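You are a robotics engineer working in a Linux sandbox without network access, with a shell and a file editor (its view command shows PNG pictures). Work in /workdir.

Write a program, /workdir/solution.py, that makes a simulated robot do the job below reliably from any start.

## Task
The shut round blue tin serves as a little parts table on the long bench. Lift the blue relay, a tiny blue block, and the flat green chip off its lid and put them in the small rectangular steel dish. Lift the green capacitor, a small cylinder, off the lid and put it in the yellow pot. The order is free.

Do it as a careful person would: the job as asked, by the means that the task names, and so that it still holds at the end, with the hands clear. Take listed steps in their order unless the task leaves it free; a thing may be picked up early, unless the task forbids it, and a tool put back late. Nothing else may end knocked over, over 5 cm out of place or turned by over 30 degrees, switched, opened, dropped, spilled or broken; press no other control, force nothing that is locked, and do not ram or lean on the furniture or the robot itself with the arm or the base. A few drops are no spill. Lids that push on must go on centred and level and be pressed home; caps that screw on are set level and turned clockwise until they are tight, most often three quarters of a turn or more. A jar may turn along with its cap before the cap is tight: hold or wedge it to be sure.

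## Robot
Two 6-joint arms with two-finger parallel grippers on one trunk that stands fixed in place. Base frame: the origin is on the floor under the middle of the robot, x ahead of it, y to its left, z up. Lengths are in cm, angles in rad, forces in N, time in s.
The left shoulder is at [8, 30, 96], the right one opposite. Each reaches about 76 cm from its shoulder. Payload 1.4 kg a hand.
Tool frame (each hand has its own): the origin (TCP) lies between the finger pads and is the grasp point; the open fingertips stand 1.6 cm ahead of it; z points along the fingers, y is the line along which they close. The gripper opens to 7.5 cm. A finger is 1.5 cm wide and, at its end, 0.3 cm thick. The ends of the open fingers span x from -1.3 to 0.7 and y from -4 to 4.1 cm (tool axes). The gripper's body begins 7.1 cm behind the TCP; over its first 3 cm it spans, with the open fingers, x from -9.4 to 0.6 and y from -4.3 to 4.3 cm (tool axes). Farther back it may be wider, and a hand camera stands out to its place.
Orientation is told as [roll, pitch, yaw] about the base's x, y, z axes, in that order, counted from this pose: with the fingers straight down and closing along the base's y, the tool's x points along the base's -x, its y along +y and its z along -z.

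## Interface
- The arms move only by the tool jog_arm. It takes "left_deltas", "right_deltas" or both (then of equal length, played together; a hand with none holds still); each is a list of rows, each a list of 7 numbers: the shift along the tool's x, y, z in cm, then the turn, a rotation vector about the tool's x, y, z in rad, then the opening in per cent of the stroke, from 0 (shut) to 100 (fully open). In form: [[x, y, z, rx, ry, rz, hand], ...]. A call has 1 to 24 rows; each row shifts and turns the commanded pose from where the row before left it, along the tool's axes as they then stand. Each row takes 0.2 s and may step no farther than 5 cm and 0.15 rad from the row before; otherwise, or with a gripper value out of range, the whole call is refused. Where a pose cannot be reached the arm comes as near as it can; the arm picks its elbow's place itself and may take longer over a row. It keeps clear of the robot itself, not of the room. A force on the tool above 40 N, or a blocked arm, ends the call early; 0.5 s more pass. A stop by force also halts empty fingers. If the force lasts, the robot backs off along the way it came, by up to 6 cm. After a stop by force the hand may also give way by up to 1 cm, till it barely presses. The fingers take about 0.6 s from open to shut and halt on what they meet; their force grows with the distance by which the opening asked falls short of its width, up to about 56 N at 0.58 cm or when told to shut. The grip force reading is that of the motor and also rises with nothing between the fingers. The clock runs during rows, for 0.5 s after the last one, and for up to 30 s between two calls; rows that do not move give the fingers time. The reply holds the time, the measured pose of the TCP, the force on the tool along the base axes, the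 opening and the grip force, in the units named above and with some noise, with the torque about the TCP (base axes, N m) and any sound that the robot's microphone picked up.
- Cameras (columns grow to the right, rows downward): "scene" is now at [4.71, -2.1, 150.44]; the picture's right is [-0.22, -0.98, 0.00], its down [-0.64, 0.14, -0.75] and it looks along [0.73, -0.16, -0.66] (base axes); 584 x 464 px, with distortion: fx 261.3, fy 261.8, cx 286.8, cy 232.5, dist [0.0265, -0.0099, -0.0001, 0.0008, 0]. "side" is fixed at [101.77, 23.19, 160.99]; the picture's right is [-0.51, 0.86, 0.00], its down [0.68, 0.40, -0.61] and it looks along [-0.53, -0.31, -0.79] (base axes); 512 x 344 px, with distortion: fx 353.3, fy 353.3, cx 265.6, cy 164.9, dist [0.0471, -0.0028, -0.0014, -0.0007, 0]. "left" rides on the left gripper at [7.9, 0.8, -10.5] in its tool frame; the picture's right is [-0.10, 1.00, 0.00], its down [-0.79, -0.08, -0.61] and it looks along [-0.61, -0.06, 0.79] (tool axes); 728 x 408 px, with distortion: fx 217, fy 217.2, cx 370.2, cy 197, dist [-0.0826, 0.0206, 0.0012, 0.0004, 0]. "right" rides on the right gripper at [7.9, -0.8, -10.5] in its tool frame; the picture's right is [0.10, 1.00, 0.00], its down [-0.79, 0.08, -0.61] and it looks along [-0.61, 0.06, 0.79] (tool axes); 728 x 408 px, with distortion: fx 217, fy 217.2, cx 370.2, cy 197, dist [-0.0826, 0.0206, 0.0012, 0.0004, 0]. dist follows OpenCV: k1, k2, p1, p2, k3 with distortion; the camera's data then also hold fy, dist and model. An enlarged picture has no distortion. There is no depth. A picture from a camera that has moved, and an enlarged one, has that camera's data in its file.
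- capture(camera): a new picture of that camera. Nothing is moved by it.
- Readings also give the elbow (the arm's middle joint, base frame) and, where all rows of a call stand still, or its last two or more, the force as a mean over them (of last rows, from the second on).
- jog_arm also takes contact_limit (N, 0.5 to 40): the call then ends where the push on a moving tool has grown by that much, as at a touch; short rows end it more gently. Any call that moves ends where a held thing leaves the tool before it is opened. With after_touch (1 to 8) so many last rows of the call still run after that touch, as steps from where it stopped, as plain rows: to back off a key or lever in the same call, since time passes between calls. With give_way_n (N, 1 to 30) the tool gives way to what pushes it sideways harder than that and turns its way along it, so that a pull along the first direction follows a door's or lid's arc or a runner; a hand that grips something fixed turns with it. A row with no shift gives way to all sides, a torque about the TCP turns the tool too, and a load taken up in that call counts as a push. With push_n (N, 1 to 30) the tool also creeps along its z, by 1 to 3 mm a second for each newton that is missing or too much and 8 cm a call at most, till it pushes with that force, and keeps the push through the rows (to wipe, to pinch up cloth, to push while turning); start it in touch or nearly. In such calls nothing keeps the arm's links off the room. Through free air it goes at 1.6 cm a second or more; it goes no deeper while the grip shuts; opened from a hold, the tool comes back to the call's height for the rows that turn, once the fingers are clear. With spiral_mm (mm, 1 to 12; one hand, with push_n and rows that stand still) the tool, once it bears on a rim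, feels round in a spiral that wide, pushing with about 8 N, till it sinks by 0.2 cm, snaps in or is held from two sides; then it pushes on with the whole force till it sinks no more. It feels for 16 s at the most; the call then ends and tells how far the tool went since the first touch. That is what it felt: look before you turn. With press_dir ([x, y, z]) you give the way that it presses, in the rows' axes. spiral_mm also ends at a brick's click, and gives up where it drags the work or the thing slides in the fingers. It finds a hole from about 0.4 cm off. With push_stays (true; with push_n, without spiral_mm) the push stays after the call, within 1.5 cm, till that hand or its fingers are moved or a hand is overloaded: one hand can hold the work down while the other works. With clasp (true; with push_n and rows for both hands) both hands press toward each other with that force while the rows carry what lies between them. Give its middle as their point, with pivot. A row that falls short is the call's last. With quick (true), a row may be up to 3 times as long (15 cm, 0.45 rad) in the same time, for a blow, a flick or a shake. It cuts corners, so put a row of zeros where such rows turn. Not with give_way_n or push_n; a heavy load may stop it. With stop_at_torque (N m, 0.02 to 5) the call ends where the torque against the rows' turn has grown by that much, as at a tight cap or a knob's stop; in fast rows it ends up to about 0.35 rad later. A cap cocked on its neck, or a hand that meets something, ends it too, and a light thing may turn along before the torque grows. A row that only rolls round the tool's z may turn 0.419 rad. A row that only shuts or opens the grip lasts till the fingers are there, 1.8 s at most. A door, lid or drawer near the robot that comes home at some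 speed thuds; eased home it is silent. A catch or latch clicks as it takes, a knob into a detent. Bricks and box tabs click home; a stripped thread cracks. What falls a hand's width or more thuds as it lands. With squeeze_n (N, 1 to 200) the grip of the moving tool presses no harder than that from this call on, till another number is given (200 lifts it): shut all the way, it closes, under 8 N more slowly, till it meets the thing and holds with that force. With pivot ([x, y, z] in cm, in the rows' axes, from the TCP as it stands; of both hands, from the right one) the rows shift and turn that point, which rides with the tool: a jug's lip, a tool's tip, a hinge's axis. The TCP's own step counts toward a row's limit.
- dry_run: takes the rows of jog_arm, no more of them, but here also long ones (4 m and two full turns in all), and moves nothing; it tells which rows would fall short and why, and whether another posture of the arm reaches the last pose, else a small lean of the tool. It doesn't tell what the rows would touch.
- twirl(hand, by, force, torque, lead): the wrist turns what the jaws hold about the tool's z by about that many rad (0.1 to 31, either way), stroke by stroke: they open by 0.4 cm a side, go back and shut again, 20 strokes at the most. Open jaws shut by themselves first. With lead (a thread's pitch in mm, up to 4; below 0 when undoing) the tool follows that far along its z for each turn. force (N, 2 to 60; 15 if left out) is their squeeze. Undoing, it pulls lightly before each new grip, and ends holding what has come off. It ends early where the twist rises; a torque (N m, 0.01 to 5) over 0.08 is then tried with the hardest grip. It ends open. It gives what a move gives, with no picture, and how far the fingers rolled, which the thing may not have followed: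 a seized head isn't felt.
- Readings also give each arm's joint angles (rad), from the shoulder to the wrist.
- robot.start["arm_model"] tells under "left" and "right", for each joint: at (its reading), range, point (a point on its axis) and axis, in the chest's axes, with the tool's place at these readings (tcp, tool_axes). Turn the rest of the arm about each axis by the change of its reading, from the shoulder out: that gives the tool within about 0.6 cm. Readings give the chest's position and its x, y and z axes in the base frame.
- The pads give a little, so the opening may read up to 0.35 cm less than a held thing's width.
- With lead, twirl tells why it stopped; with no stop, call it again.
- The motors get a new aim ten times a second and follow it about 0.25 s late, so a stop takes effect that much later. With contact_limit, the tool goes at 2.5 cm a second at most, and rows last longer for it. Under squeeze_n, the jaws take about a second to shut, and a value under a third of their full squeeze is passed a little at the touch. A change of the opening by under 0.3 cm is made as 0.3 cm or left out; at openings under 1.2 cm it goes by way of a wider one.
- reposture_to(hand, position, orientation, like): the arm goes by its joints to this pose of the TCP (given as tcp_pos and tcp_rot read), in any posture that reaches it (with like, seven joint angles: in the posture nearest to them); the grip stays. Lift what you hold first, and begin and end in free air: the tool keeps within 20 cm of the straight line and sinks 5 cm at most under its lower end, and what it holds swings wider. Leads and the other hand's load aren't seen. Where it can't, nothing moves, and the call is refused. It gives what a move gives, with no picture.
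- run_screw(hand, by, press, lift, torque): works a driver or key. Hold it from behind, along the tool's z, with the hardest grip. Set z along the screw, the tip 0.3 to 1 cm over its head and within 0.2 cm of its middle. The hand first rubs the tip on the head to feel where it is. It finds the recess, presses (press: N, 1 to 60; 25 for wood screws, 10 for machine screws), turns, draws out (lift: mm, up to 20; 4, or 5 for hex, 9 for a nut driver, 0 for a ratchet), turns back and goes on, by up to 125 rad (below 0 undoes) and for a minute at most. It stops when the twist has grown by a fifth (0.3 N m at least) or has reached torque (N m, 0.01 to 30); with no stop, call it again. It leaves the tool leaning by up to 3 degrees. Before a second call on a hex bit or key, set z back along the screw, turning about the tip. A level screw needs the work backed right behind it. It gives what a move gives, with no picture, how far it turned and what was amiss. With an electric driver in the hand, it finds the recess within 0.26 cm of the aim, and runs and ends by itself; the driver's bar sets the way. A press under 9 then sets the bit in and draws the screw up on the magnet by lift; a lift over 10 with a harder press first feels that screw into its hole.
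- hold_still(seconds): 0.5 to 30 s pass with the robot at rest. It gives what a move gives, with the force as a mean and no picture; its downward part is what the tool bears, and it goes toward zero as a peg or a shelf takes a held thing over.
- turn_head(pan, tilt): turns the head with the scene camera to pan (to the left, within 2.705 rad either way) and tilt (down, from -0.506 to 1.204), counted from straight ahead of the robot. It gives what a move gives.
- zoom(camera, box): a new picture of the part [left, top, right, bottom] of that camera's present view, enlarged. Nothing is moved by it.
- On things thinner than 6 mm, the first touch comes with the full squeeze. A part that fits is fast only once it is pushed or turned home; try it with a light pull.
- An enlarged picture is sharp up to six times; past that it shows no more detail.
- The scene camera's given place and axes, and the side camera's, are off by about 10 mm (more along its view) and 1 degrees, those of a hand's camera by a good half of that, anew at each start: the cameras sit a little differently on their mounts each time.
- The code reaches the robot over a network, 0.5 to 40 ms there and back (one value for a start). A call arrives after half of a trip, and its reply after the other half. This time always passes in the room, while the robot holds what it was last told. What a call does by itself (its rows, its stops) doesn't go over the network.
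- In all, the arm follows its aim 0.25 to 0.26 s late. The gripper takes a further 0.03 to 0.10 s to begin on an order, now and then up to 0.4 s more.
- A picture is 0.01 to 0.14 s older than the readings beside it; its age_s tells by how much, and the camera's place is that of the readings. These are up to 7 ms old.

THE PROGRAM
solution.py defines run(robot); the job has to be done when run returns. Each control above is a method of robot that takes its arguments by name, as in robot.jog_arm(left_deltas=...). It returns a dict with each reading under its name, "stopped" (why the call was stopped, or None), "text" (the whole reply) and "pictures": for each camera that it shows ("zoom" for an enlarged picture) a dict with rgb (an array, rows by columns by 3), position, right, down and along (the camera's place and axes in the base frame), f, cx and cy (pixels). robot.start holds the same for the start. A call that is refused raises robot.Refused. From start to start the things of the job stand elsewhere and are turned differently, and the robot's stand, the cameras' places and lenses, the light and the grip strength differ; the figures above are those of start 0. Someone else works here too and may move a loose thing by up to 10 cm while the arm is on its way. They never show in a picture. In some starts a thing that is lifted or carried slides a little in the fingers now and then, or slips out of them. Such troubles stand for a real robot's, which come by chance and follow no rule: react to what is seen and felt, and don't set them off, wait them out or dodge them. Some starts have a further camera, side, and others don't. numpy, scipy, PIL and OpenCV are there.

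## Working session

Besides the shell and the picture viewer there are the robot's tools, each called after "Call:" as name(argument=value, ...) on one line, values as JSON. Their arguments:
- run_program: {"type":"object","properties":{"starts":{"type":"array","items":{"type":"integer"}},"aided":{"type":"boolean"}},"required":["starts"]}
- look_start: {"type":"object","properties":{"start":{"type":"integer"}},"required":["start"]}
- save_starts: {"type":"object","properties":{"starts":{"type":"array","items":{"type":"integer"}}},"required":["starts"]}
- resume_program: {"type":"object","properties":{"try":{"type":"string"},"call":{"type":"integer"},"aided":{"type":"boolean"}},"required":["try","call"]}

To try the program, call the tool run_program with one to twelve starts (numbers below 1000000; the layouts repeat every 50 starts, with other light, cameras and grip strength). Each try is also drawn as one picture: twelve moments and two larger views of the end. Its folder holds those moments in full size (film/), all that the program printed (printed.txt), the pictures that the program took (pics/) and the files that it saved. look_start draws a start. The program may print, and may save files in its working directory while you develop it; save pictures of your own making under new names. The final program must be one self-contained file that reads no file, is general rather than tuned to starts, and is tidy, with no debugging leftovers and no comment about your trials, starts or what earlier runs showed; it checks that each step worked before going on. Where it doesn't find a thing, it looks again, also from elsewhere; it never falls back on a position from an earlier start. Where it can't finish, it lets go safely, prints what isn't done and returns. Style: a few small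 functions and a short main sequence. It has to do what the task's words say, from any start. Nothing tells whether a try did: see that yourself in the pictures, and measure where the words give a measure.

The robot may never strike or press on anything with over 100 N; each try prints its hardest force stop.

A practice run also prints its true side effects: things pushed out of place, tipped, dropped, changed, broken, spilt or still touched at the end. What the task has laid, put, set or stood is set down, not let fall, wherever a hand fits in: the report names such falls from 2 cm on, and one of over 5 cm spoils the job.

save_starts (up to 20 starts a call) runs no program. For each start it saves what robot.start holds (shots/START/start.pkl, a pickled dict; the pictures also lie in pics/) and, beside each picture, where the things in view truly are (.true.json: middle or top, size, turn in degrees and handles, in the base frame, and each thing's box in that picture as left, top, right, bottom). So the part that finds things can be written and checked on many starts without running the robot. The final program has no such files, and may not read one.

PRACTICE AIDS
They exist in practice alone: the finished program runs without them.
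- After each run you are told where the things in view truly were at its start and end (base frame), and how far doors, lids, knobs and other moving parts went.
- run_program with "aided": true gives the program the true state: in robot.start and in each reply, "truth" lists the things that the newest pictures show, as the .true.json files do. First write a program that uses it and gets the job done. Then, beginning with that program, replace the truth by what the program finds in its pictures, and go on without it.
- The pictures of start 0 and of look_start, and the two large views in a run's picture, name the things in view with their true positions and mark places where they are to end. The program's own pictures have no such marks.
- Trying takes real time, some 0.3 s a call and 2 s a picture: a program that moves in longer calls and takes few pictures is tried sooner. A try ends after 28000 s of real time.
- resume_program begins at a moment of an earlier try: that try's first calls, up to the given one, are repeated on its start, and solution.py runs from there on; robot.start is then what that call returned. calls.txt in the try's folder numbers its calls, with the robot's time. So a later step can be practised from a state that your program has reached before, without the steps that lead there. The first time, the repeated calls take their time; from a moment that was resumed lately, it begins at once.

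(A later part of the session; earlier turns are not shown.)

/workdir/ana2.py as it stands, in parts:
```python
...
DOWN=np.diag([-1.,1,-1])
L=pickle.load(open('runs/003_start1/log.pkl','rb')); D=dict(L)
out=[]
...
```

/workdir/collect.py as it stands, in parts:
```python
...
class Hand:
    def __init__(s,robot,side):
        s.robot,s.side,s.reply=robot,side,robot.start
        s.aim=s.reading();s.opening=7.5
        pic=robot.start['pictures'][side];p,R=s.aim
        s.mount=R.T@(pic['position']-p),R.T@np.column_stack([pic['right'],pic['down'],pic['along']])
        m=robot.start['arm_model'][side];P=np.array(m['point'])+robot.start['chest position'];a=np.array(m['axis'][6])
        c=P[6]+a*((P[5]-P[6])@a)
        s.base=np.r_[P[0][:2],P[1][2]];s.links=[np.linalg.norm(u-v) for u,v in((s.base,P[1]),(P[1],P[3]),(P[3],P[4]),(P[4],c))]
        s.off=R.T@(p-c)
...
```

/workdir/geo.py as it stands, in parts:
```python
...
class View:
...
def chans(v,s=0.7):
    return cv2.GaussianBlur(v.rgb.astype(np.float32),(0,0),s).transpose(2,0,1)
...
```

View /workdir/v/a.png

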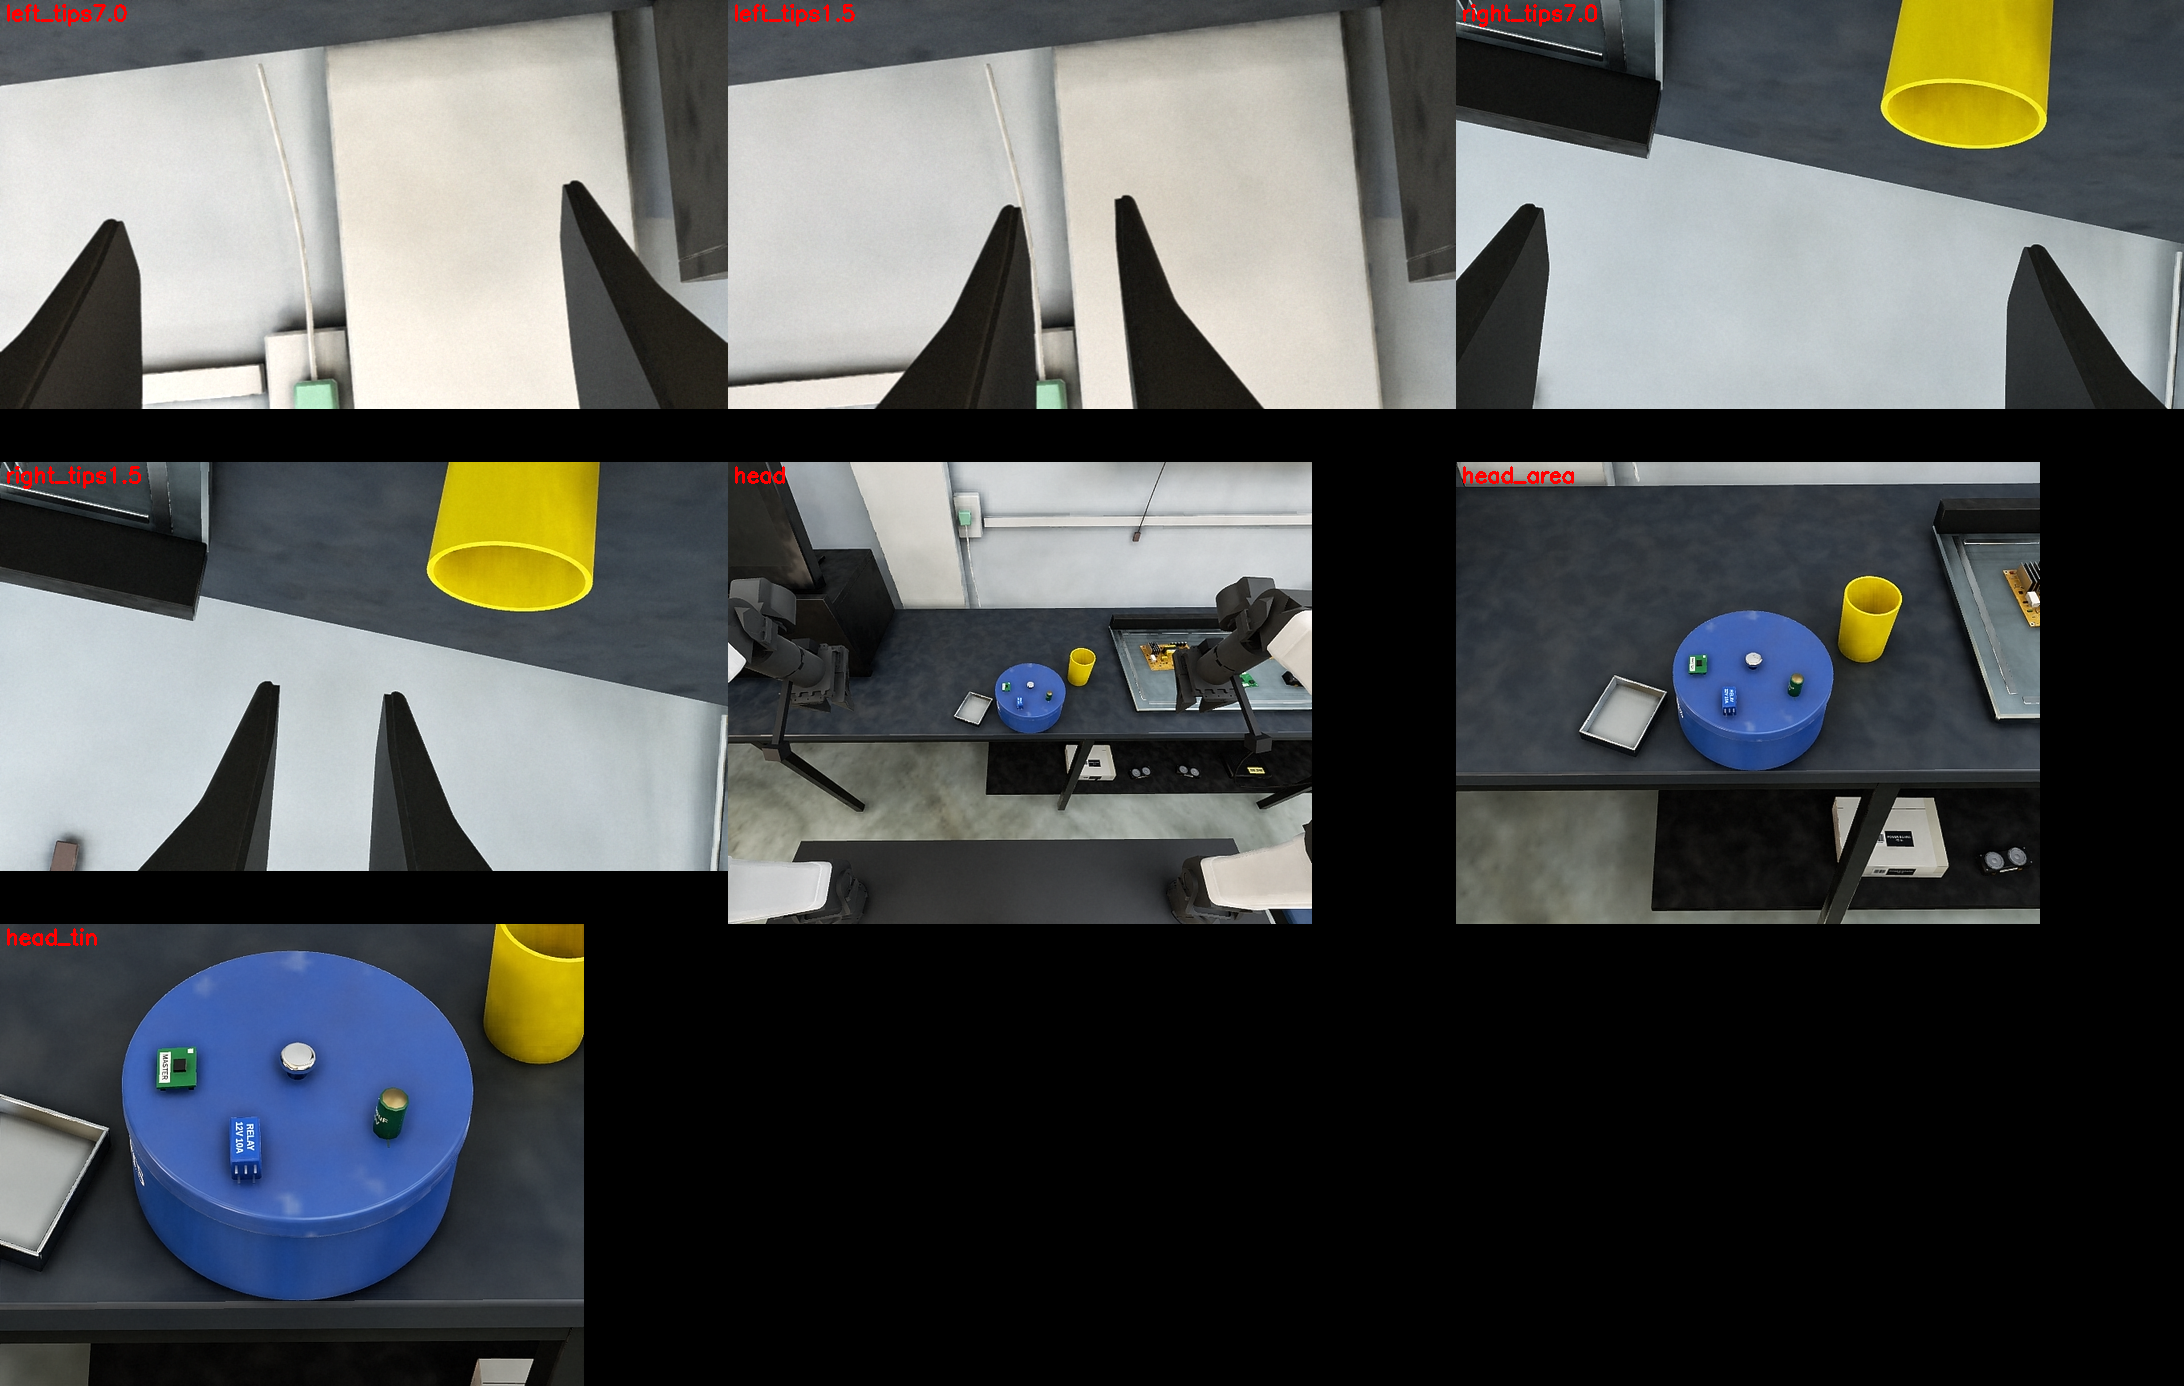

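View /workdir/v/b.png

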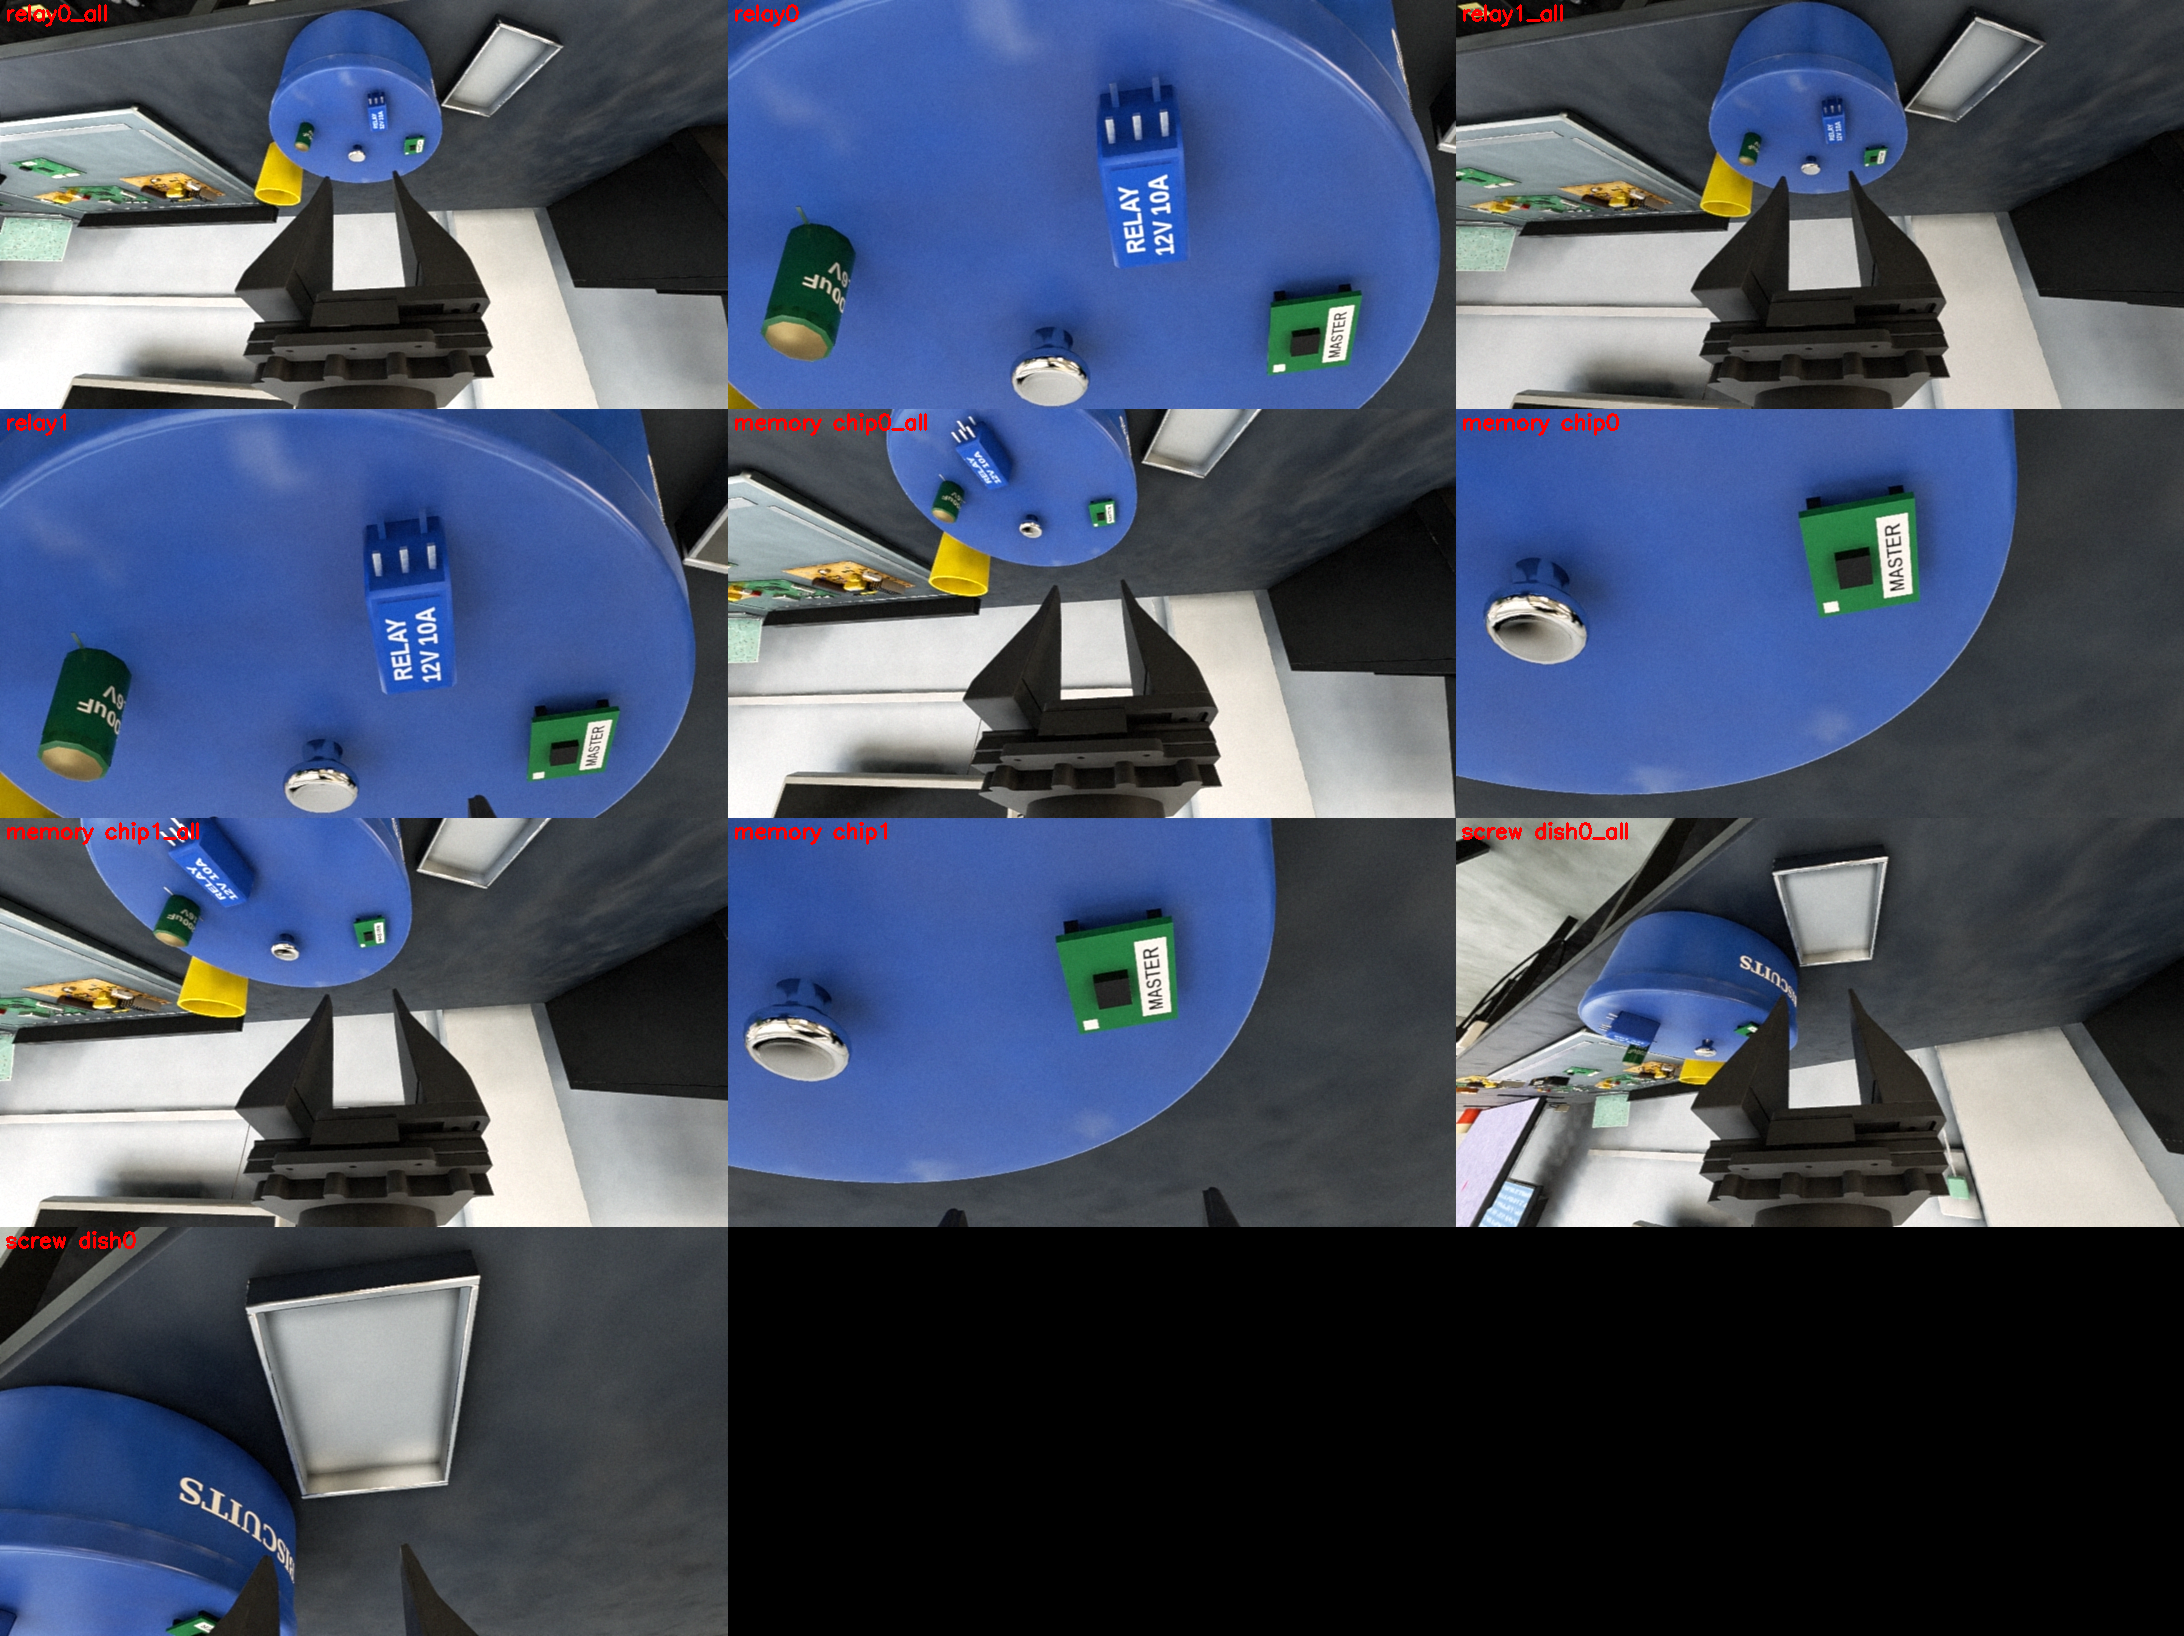

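View /workdir/v/c.png

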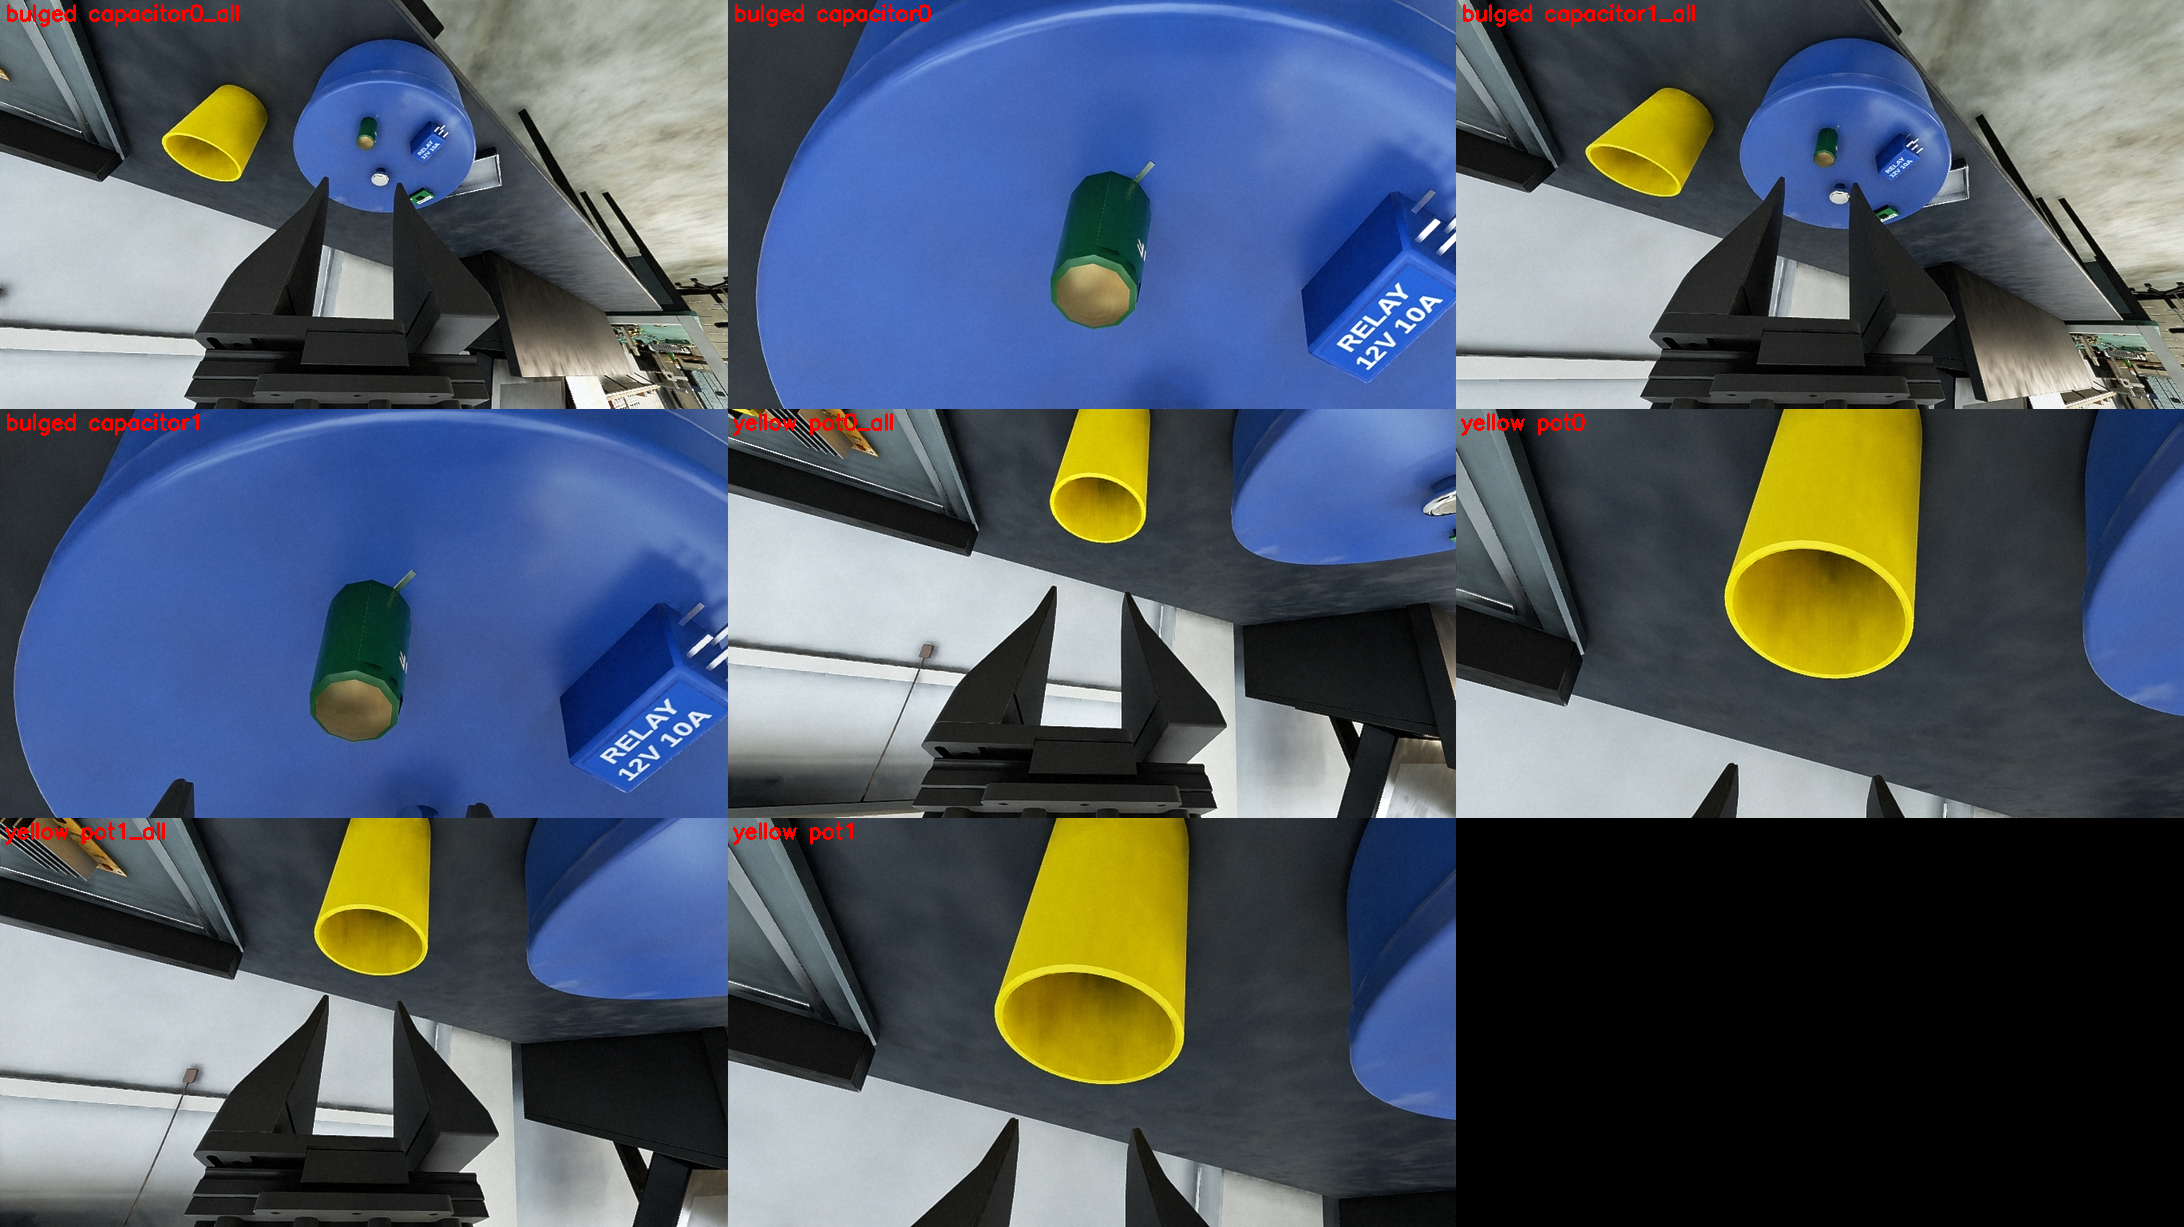

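```bash
cd /workdir; cat > multi.py <<'EOF'
import pickle,cv2,numpy as np,sys,glob
# multi.py out.png scale ncol glob tag...
out,scale,n,pat=sys.argv[1],float(sys.argv[2]),int(sys.argv[3]),sys.argv[4]
ims=[]
for f in sorted(glob.glob(pat)):
    L=pickle.load(open(f+'/log.pkl','rb'))
    for tag,r in L:
        if tag in sys.argv[5:]:
            for c,p in r.get('pictures',{}).items():
                im=cv2.resize(p['rgb'][:,:,::-1],None,fx=scale,fy=scale,interpolation=cv2.INTER_AREA); cv2.putText(im,f.split('start')[-1]+' '+tag,(5,15),0,0.5,(0,0,255),1); ims.append(im)
H=max(i.shape[0] for i in ims);W=max(i.shape[1] for i in ims)
ims=[cv2.copyMakeBorder(i,0,H-i.shape[0],0,W-i.shape[1],0) for i in ims]
while len(ims)%n: ims.append(ims[0]*0)
cv2.imwrite(out,np.vstack([np.hstack(ims[i:i+n]) for i in range(0,len(ims),n)]))
EOF
python multi.py v/a.png 0.8 4 'runs/008*' head_area; python multi.py v/b.png 0.6 4 'runs/008*' relay1 "memory chip1"; python multi.py v/c.png 0.5 5 'runs/008*' left_tips7.0 right_tips7.0
```

```text
(no output)
```

View /workdir/v/a.png

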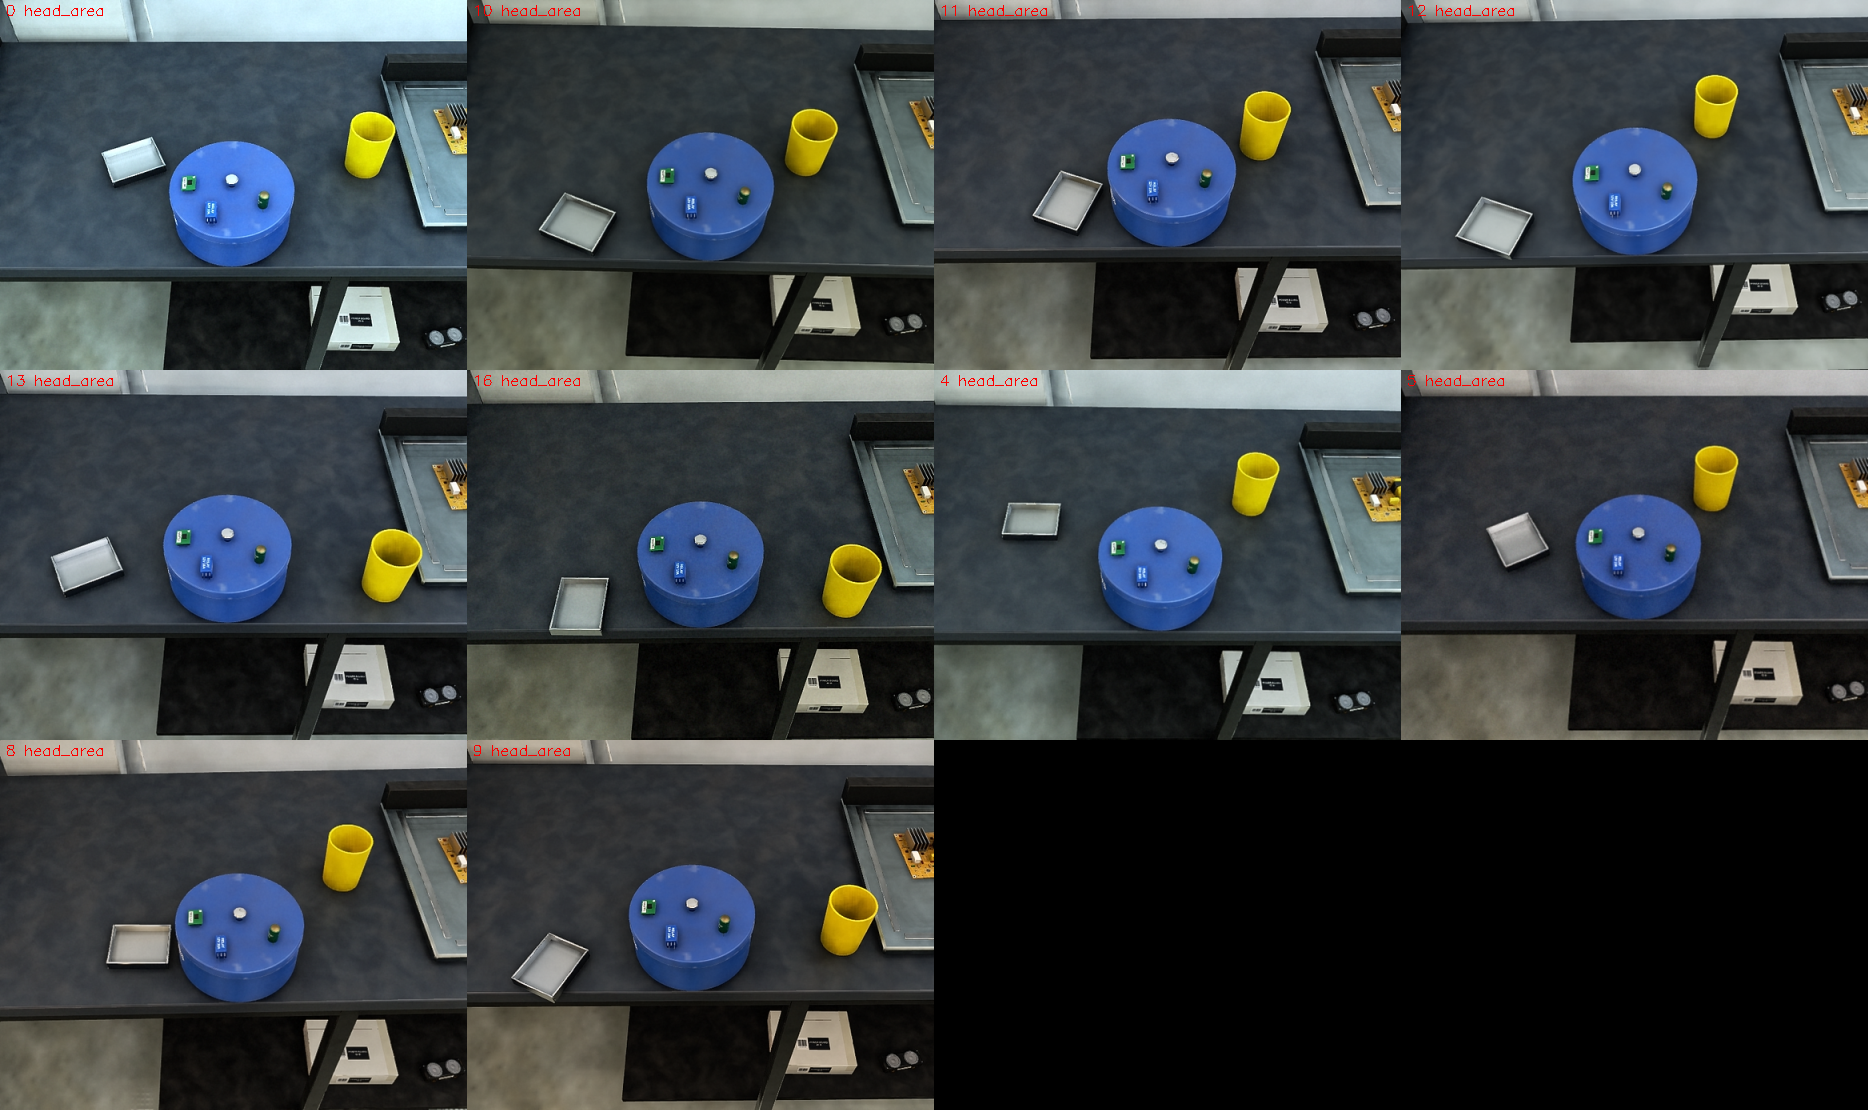

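View /workdir/v/b.png

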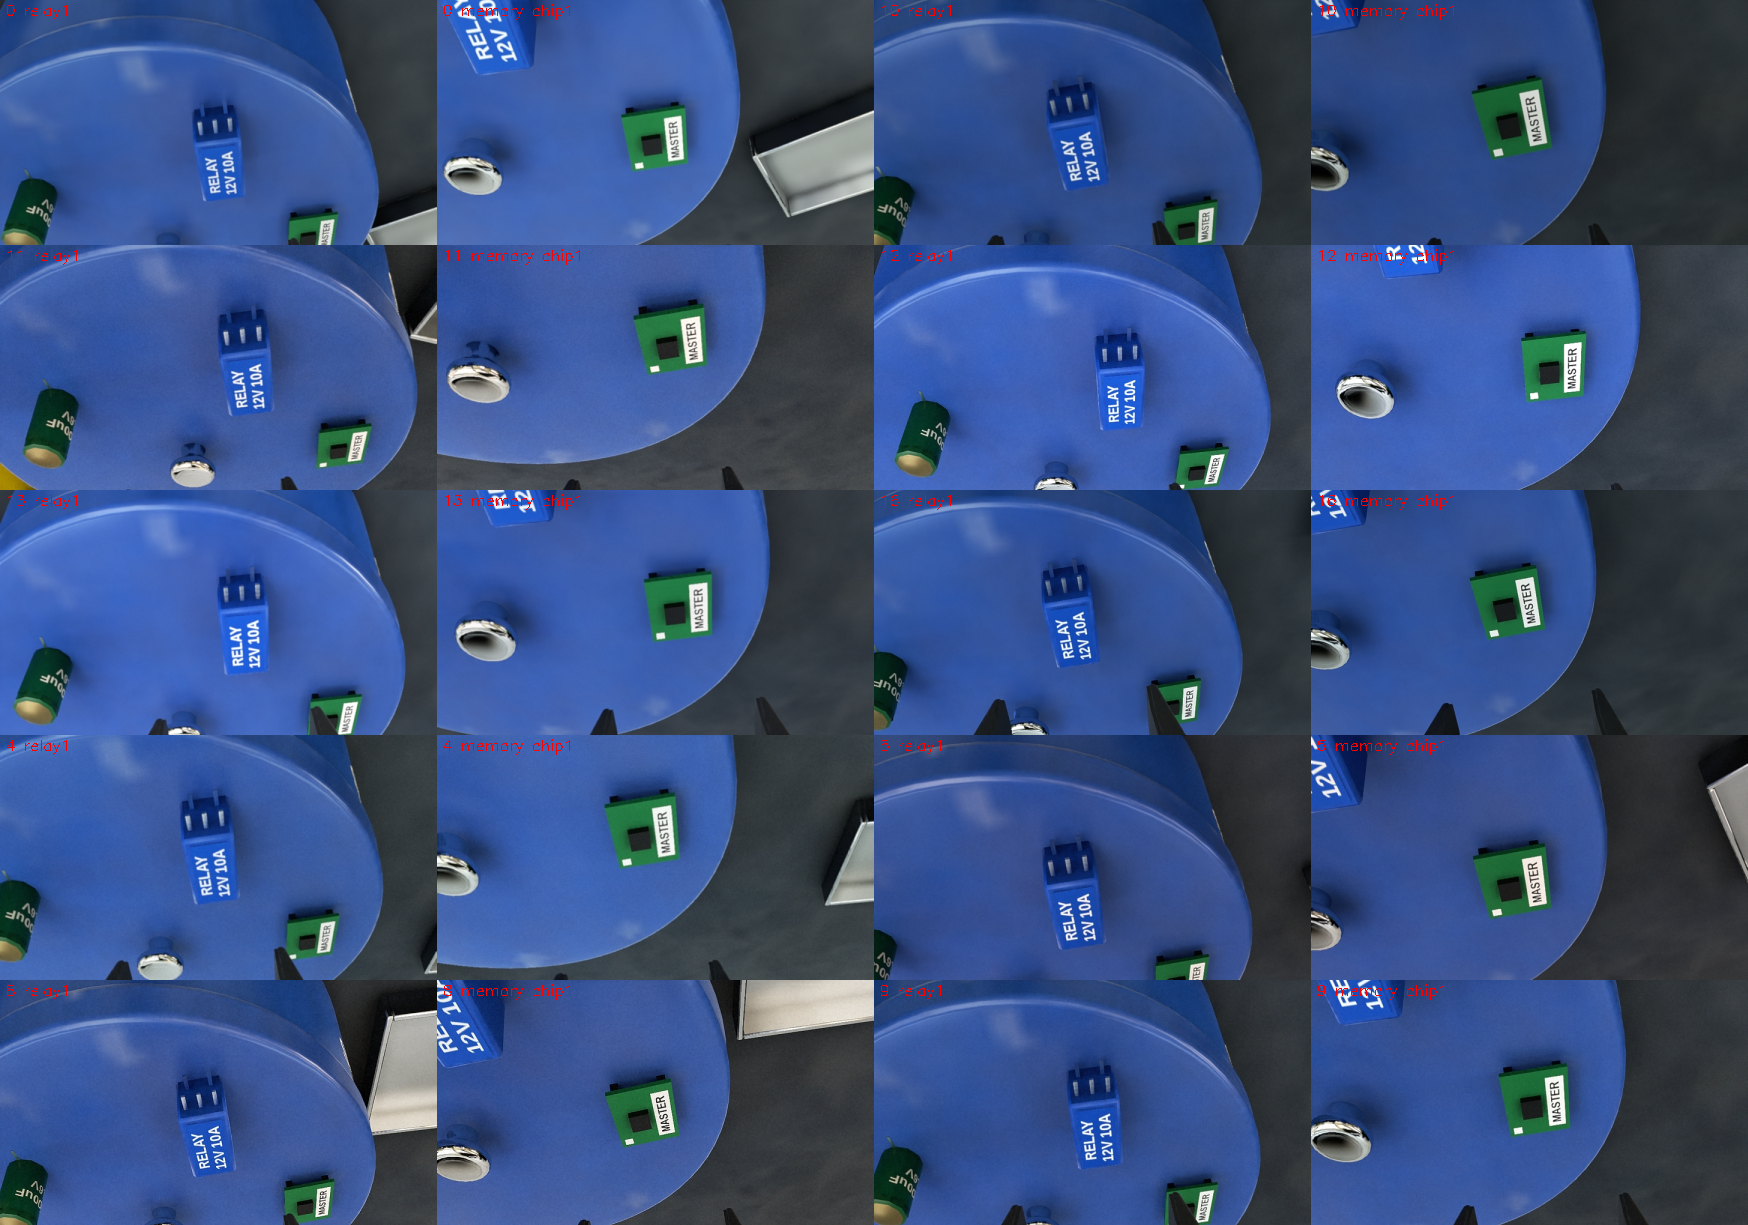

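View /workdir/v/c.png

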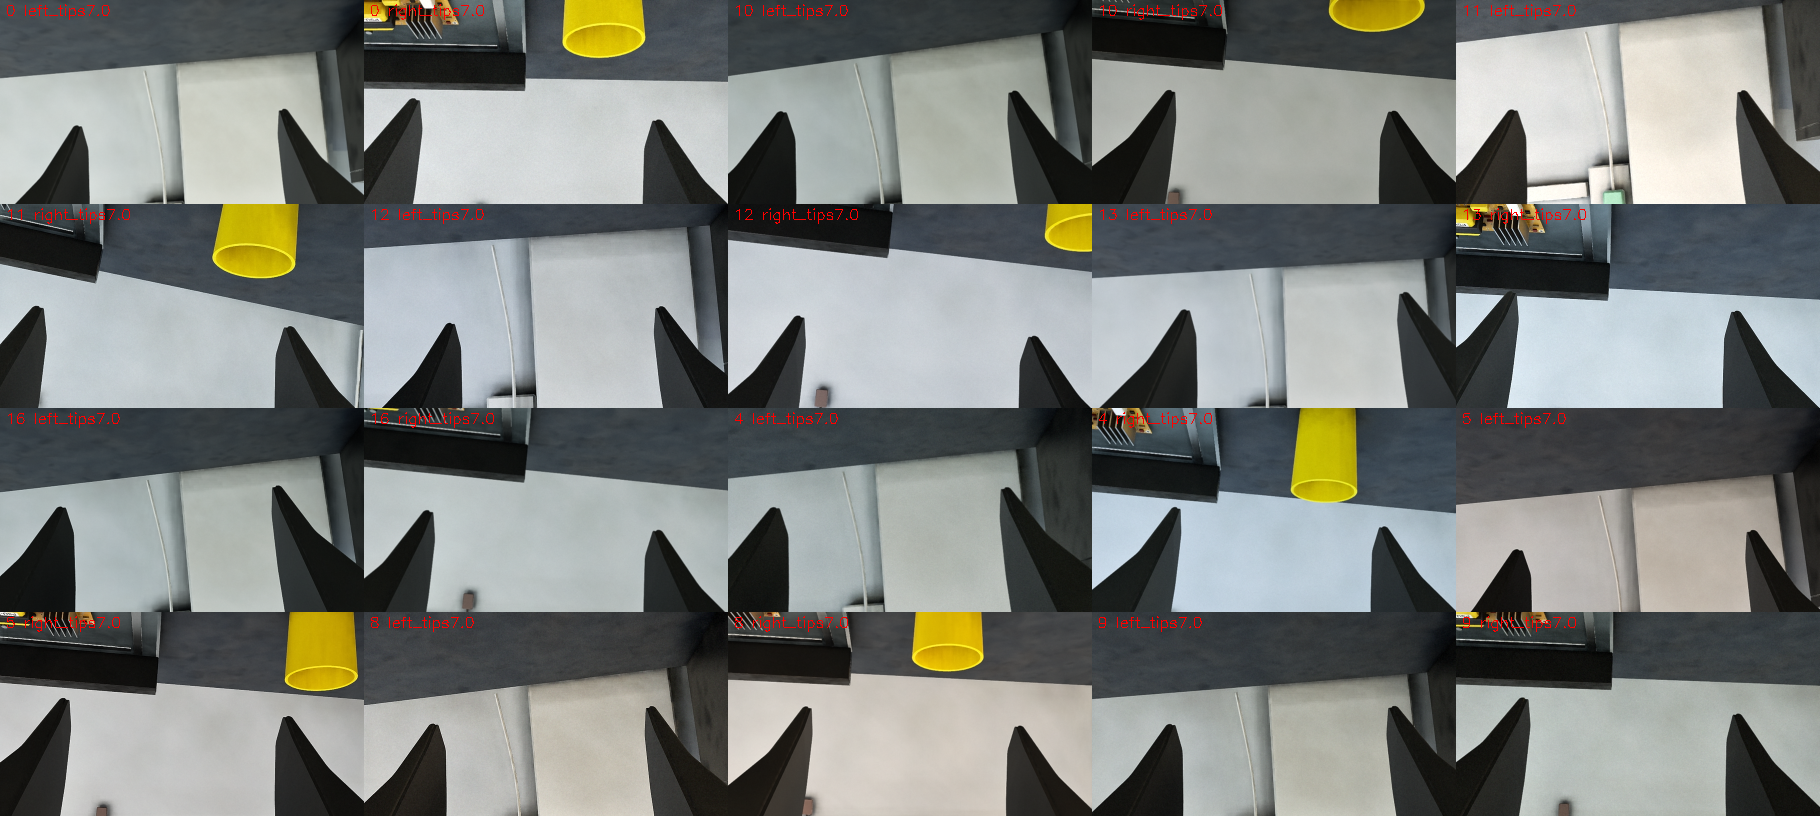

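```bash
cd /workdir; cat > t1.py <<'EOF'
from geo import *
ims=[]
for s,tag in [(11,'head_tin'),(0,'head_tin'),(5,'head_tin'),(16,'head_tin'),(11,'relay1'),(0,'relay1'),(5,'relay1'),(12,'relay0'),(11,'bulged capacitor0'),(0,'bulged capacitor0'),(13,'relay1_all'),(10,'relay1')]:
    L=dict(pickle.load(open(f'runs/008_start{s}/log.pkl','rb')))
    v=View(L[tag]['pictures']['zoom']); r,g,b=chans(v,1.0)
    q=(b-r)/(b+r+4)
    im=cv2.applyColorMap(np.clip((q-0.3)/0.6*255,0,255).astype(np.uint8),cv2.COLORMAP_TURBO)
    im=cv2.copyMakeBorder(im,0,462-im.shape[0],0,728-im.shape[1],0)
    ims.append(cv2.resize(im,None,fx=0.66,fy=0.66))
cv2.imwrite('v/a.png',np.vstack([np.hstack(ims[i:i+4]) for i in range(0,12,4)]))
EOF
python t1.py; python - <<'EOF'
import pickle,numpy as np
for s in (0,4,5,8,9,10,11,12,13,16):
    L=pickle.load(open(f'/workdir/runs/008_start{s}/log.pkl','rb'))
    last={}
    for tag,r in L:
        for t in r.get('truth',[]):
            k=t['name'];c=np.array(t['centre'])
            if k in last and np.linalg.norm(c-last[k])>0.15: print(s,tag,k,last[k],c,t.get('turn'),t.get('size'))
            last[k]=c
print([ (t['name'],{k:v for k,v in t.items() if k!='name'}) for t in L[0][1]['truth'] if t['name'] in('relay','memory chip','screw dish','bulged capacitor','yellow pot','lid','biscuit tin')])
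EOF
```

```text
4 relay1_all relay [48.7 -1.  87.8] [48.5 -1.9 87.8] None [3.3, 1.6, 2.0]
4 relay1 relay [48.5 -1.9 87.8] [48.3 -2.6 87.8] None [3.3, 1.6, 2.0]
4 memory chip0_all relay [48.3 -2.6 87.8] [47.9 -4.  87.8] None [3.3, 1.6, 2.0]
11 memory chip0_all relay [48.7 -1.  87.8] [48.2 -4.1 87.8] None [3.3, 1.6, 2.0]
16 bulged capacitor1_all bulged capacitor [50.9 -3.9 88.2] [57.9 -6.3 88.1] None [2.6, 1.5, 2.8]
[('bulged capacitor', {'centre': [50.9, -3.9, 88.2], 'size': [2.6, 1.5, 2.8], 'yaw': 180.0, 'tilt': 4, 'foot_top_z': [86.7, 89.7]}), ('yellow pot', {'centre': [50.3, -22.4, 83.0], 'size': [7.6, 7.4, 10.0], 'yaw': -27.0, 'tilt': 0, 'foot_top_z': [78.0, 88.0]}), ('relay', {'centre': [48.7, 4.0, 87.8], 'size': [3.3, 1.6, 2.0], 'yaw': -180.0, 'tilt': 4, 'foot_top_z': [86.7, 88.9]}), ('screw dish', {'centre': [49.1, 20.5, 78.9], 'size': [10.0, 8.0, 1.8], 'yaw': -1.0, 'tilt': 0, 'foot_top_z': [78.0, 79.8]}), ('memory chip', {'centre': [55.0, 7.8, 87.3], 'size': [2.8, 2.2, 0.9], 'yaw': -180.0, 'tilt': 4, 'foot_top_z': [86.7, 87.8]}), ('lid', {'centre': [55.0, 1.0, 86.8], 'size': [20.2, 20.2, 3.4], 'yaw': -180.0, 'tilt': 0, 'foot_top_z': [85.1, 88.5], 'handles': [[55.0, 1.0, 88.0]]}), ('biscuit tin', {'centre': [55.0, 1.0, 82.2], 'size': [19.6, 19.6, 8.5], 'yaw': -180.0, 'tilt': 0, 'foot_top_z': [78.0, 86.5]})]
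```

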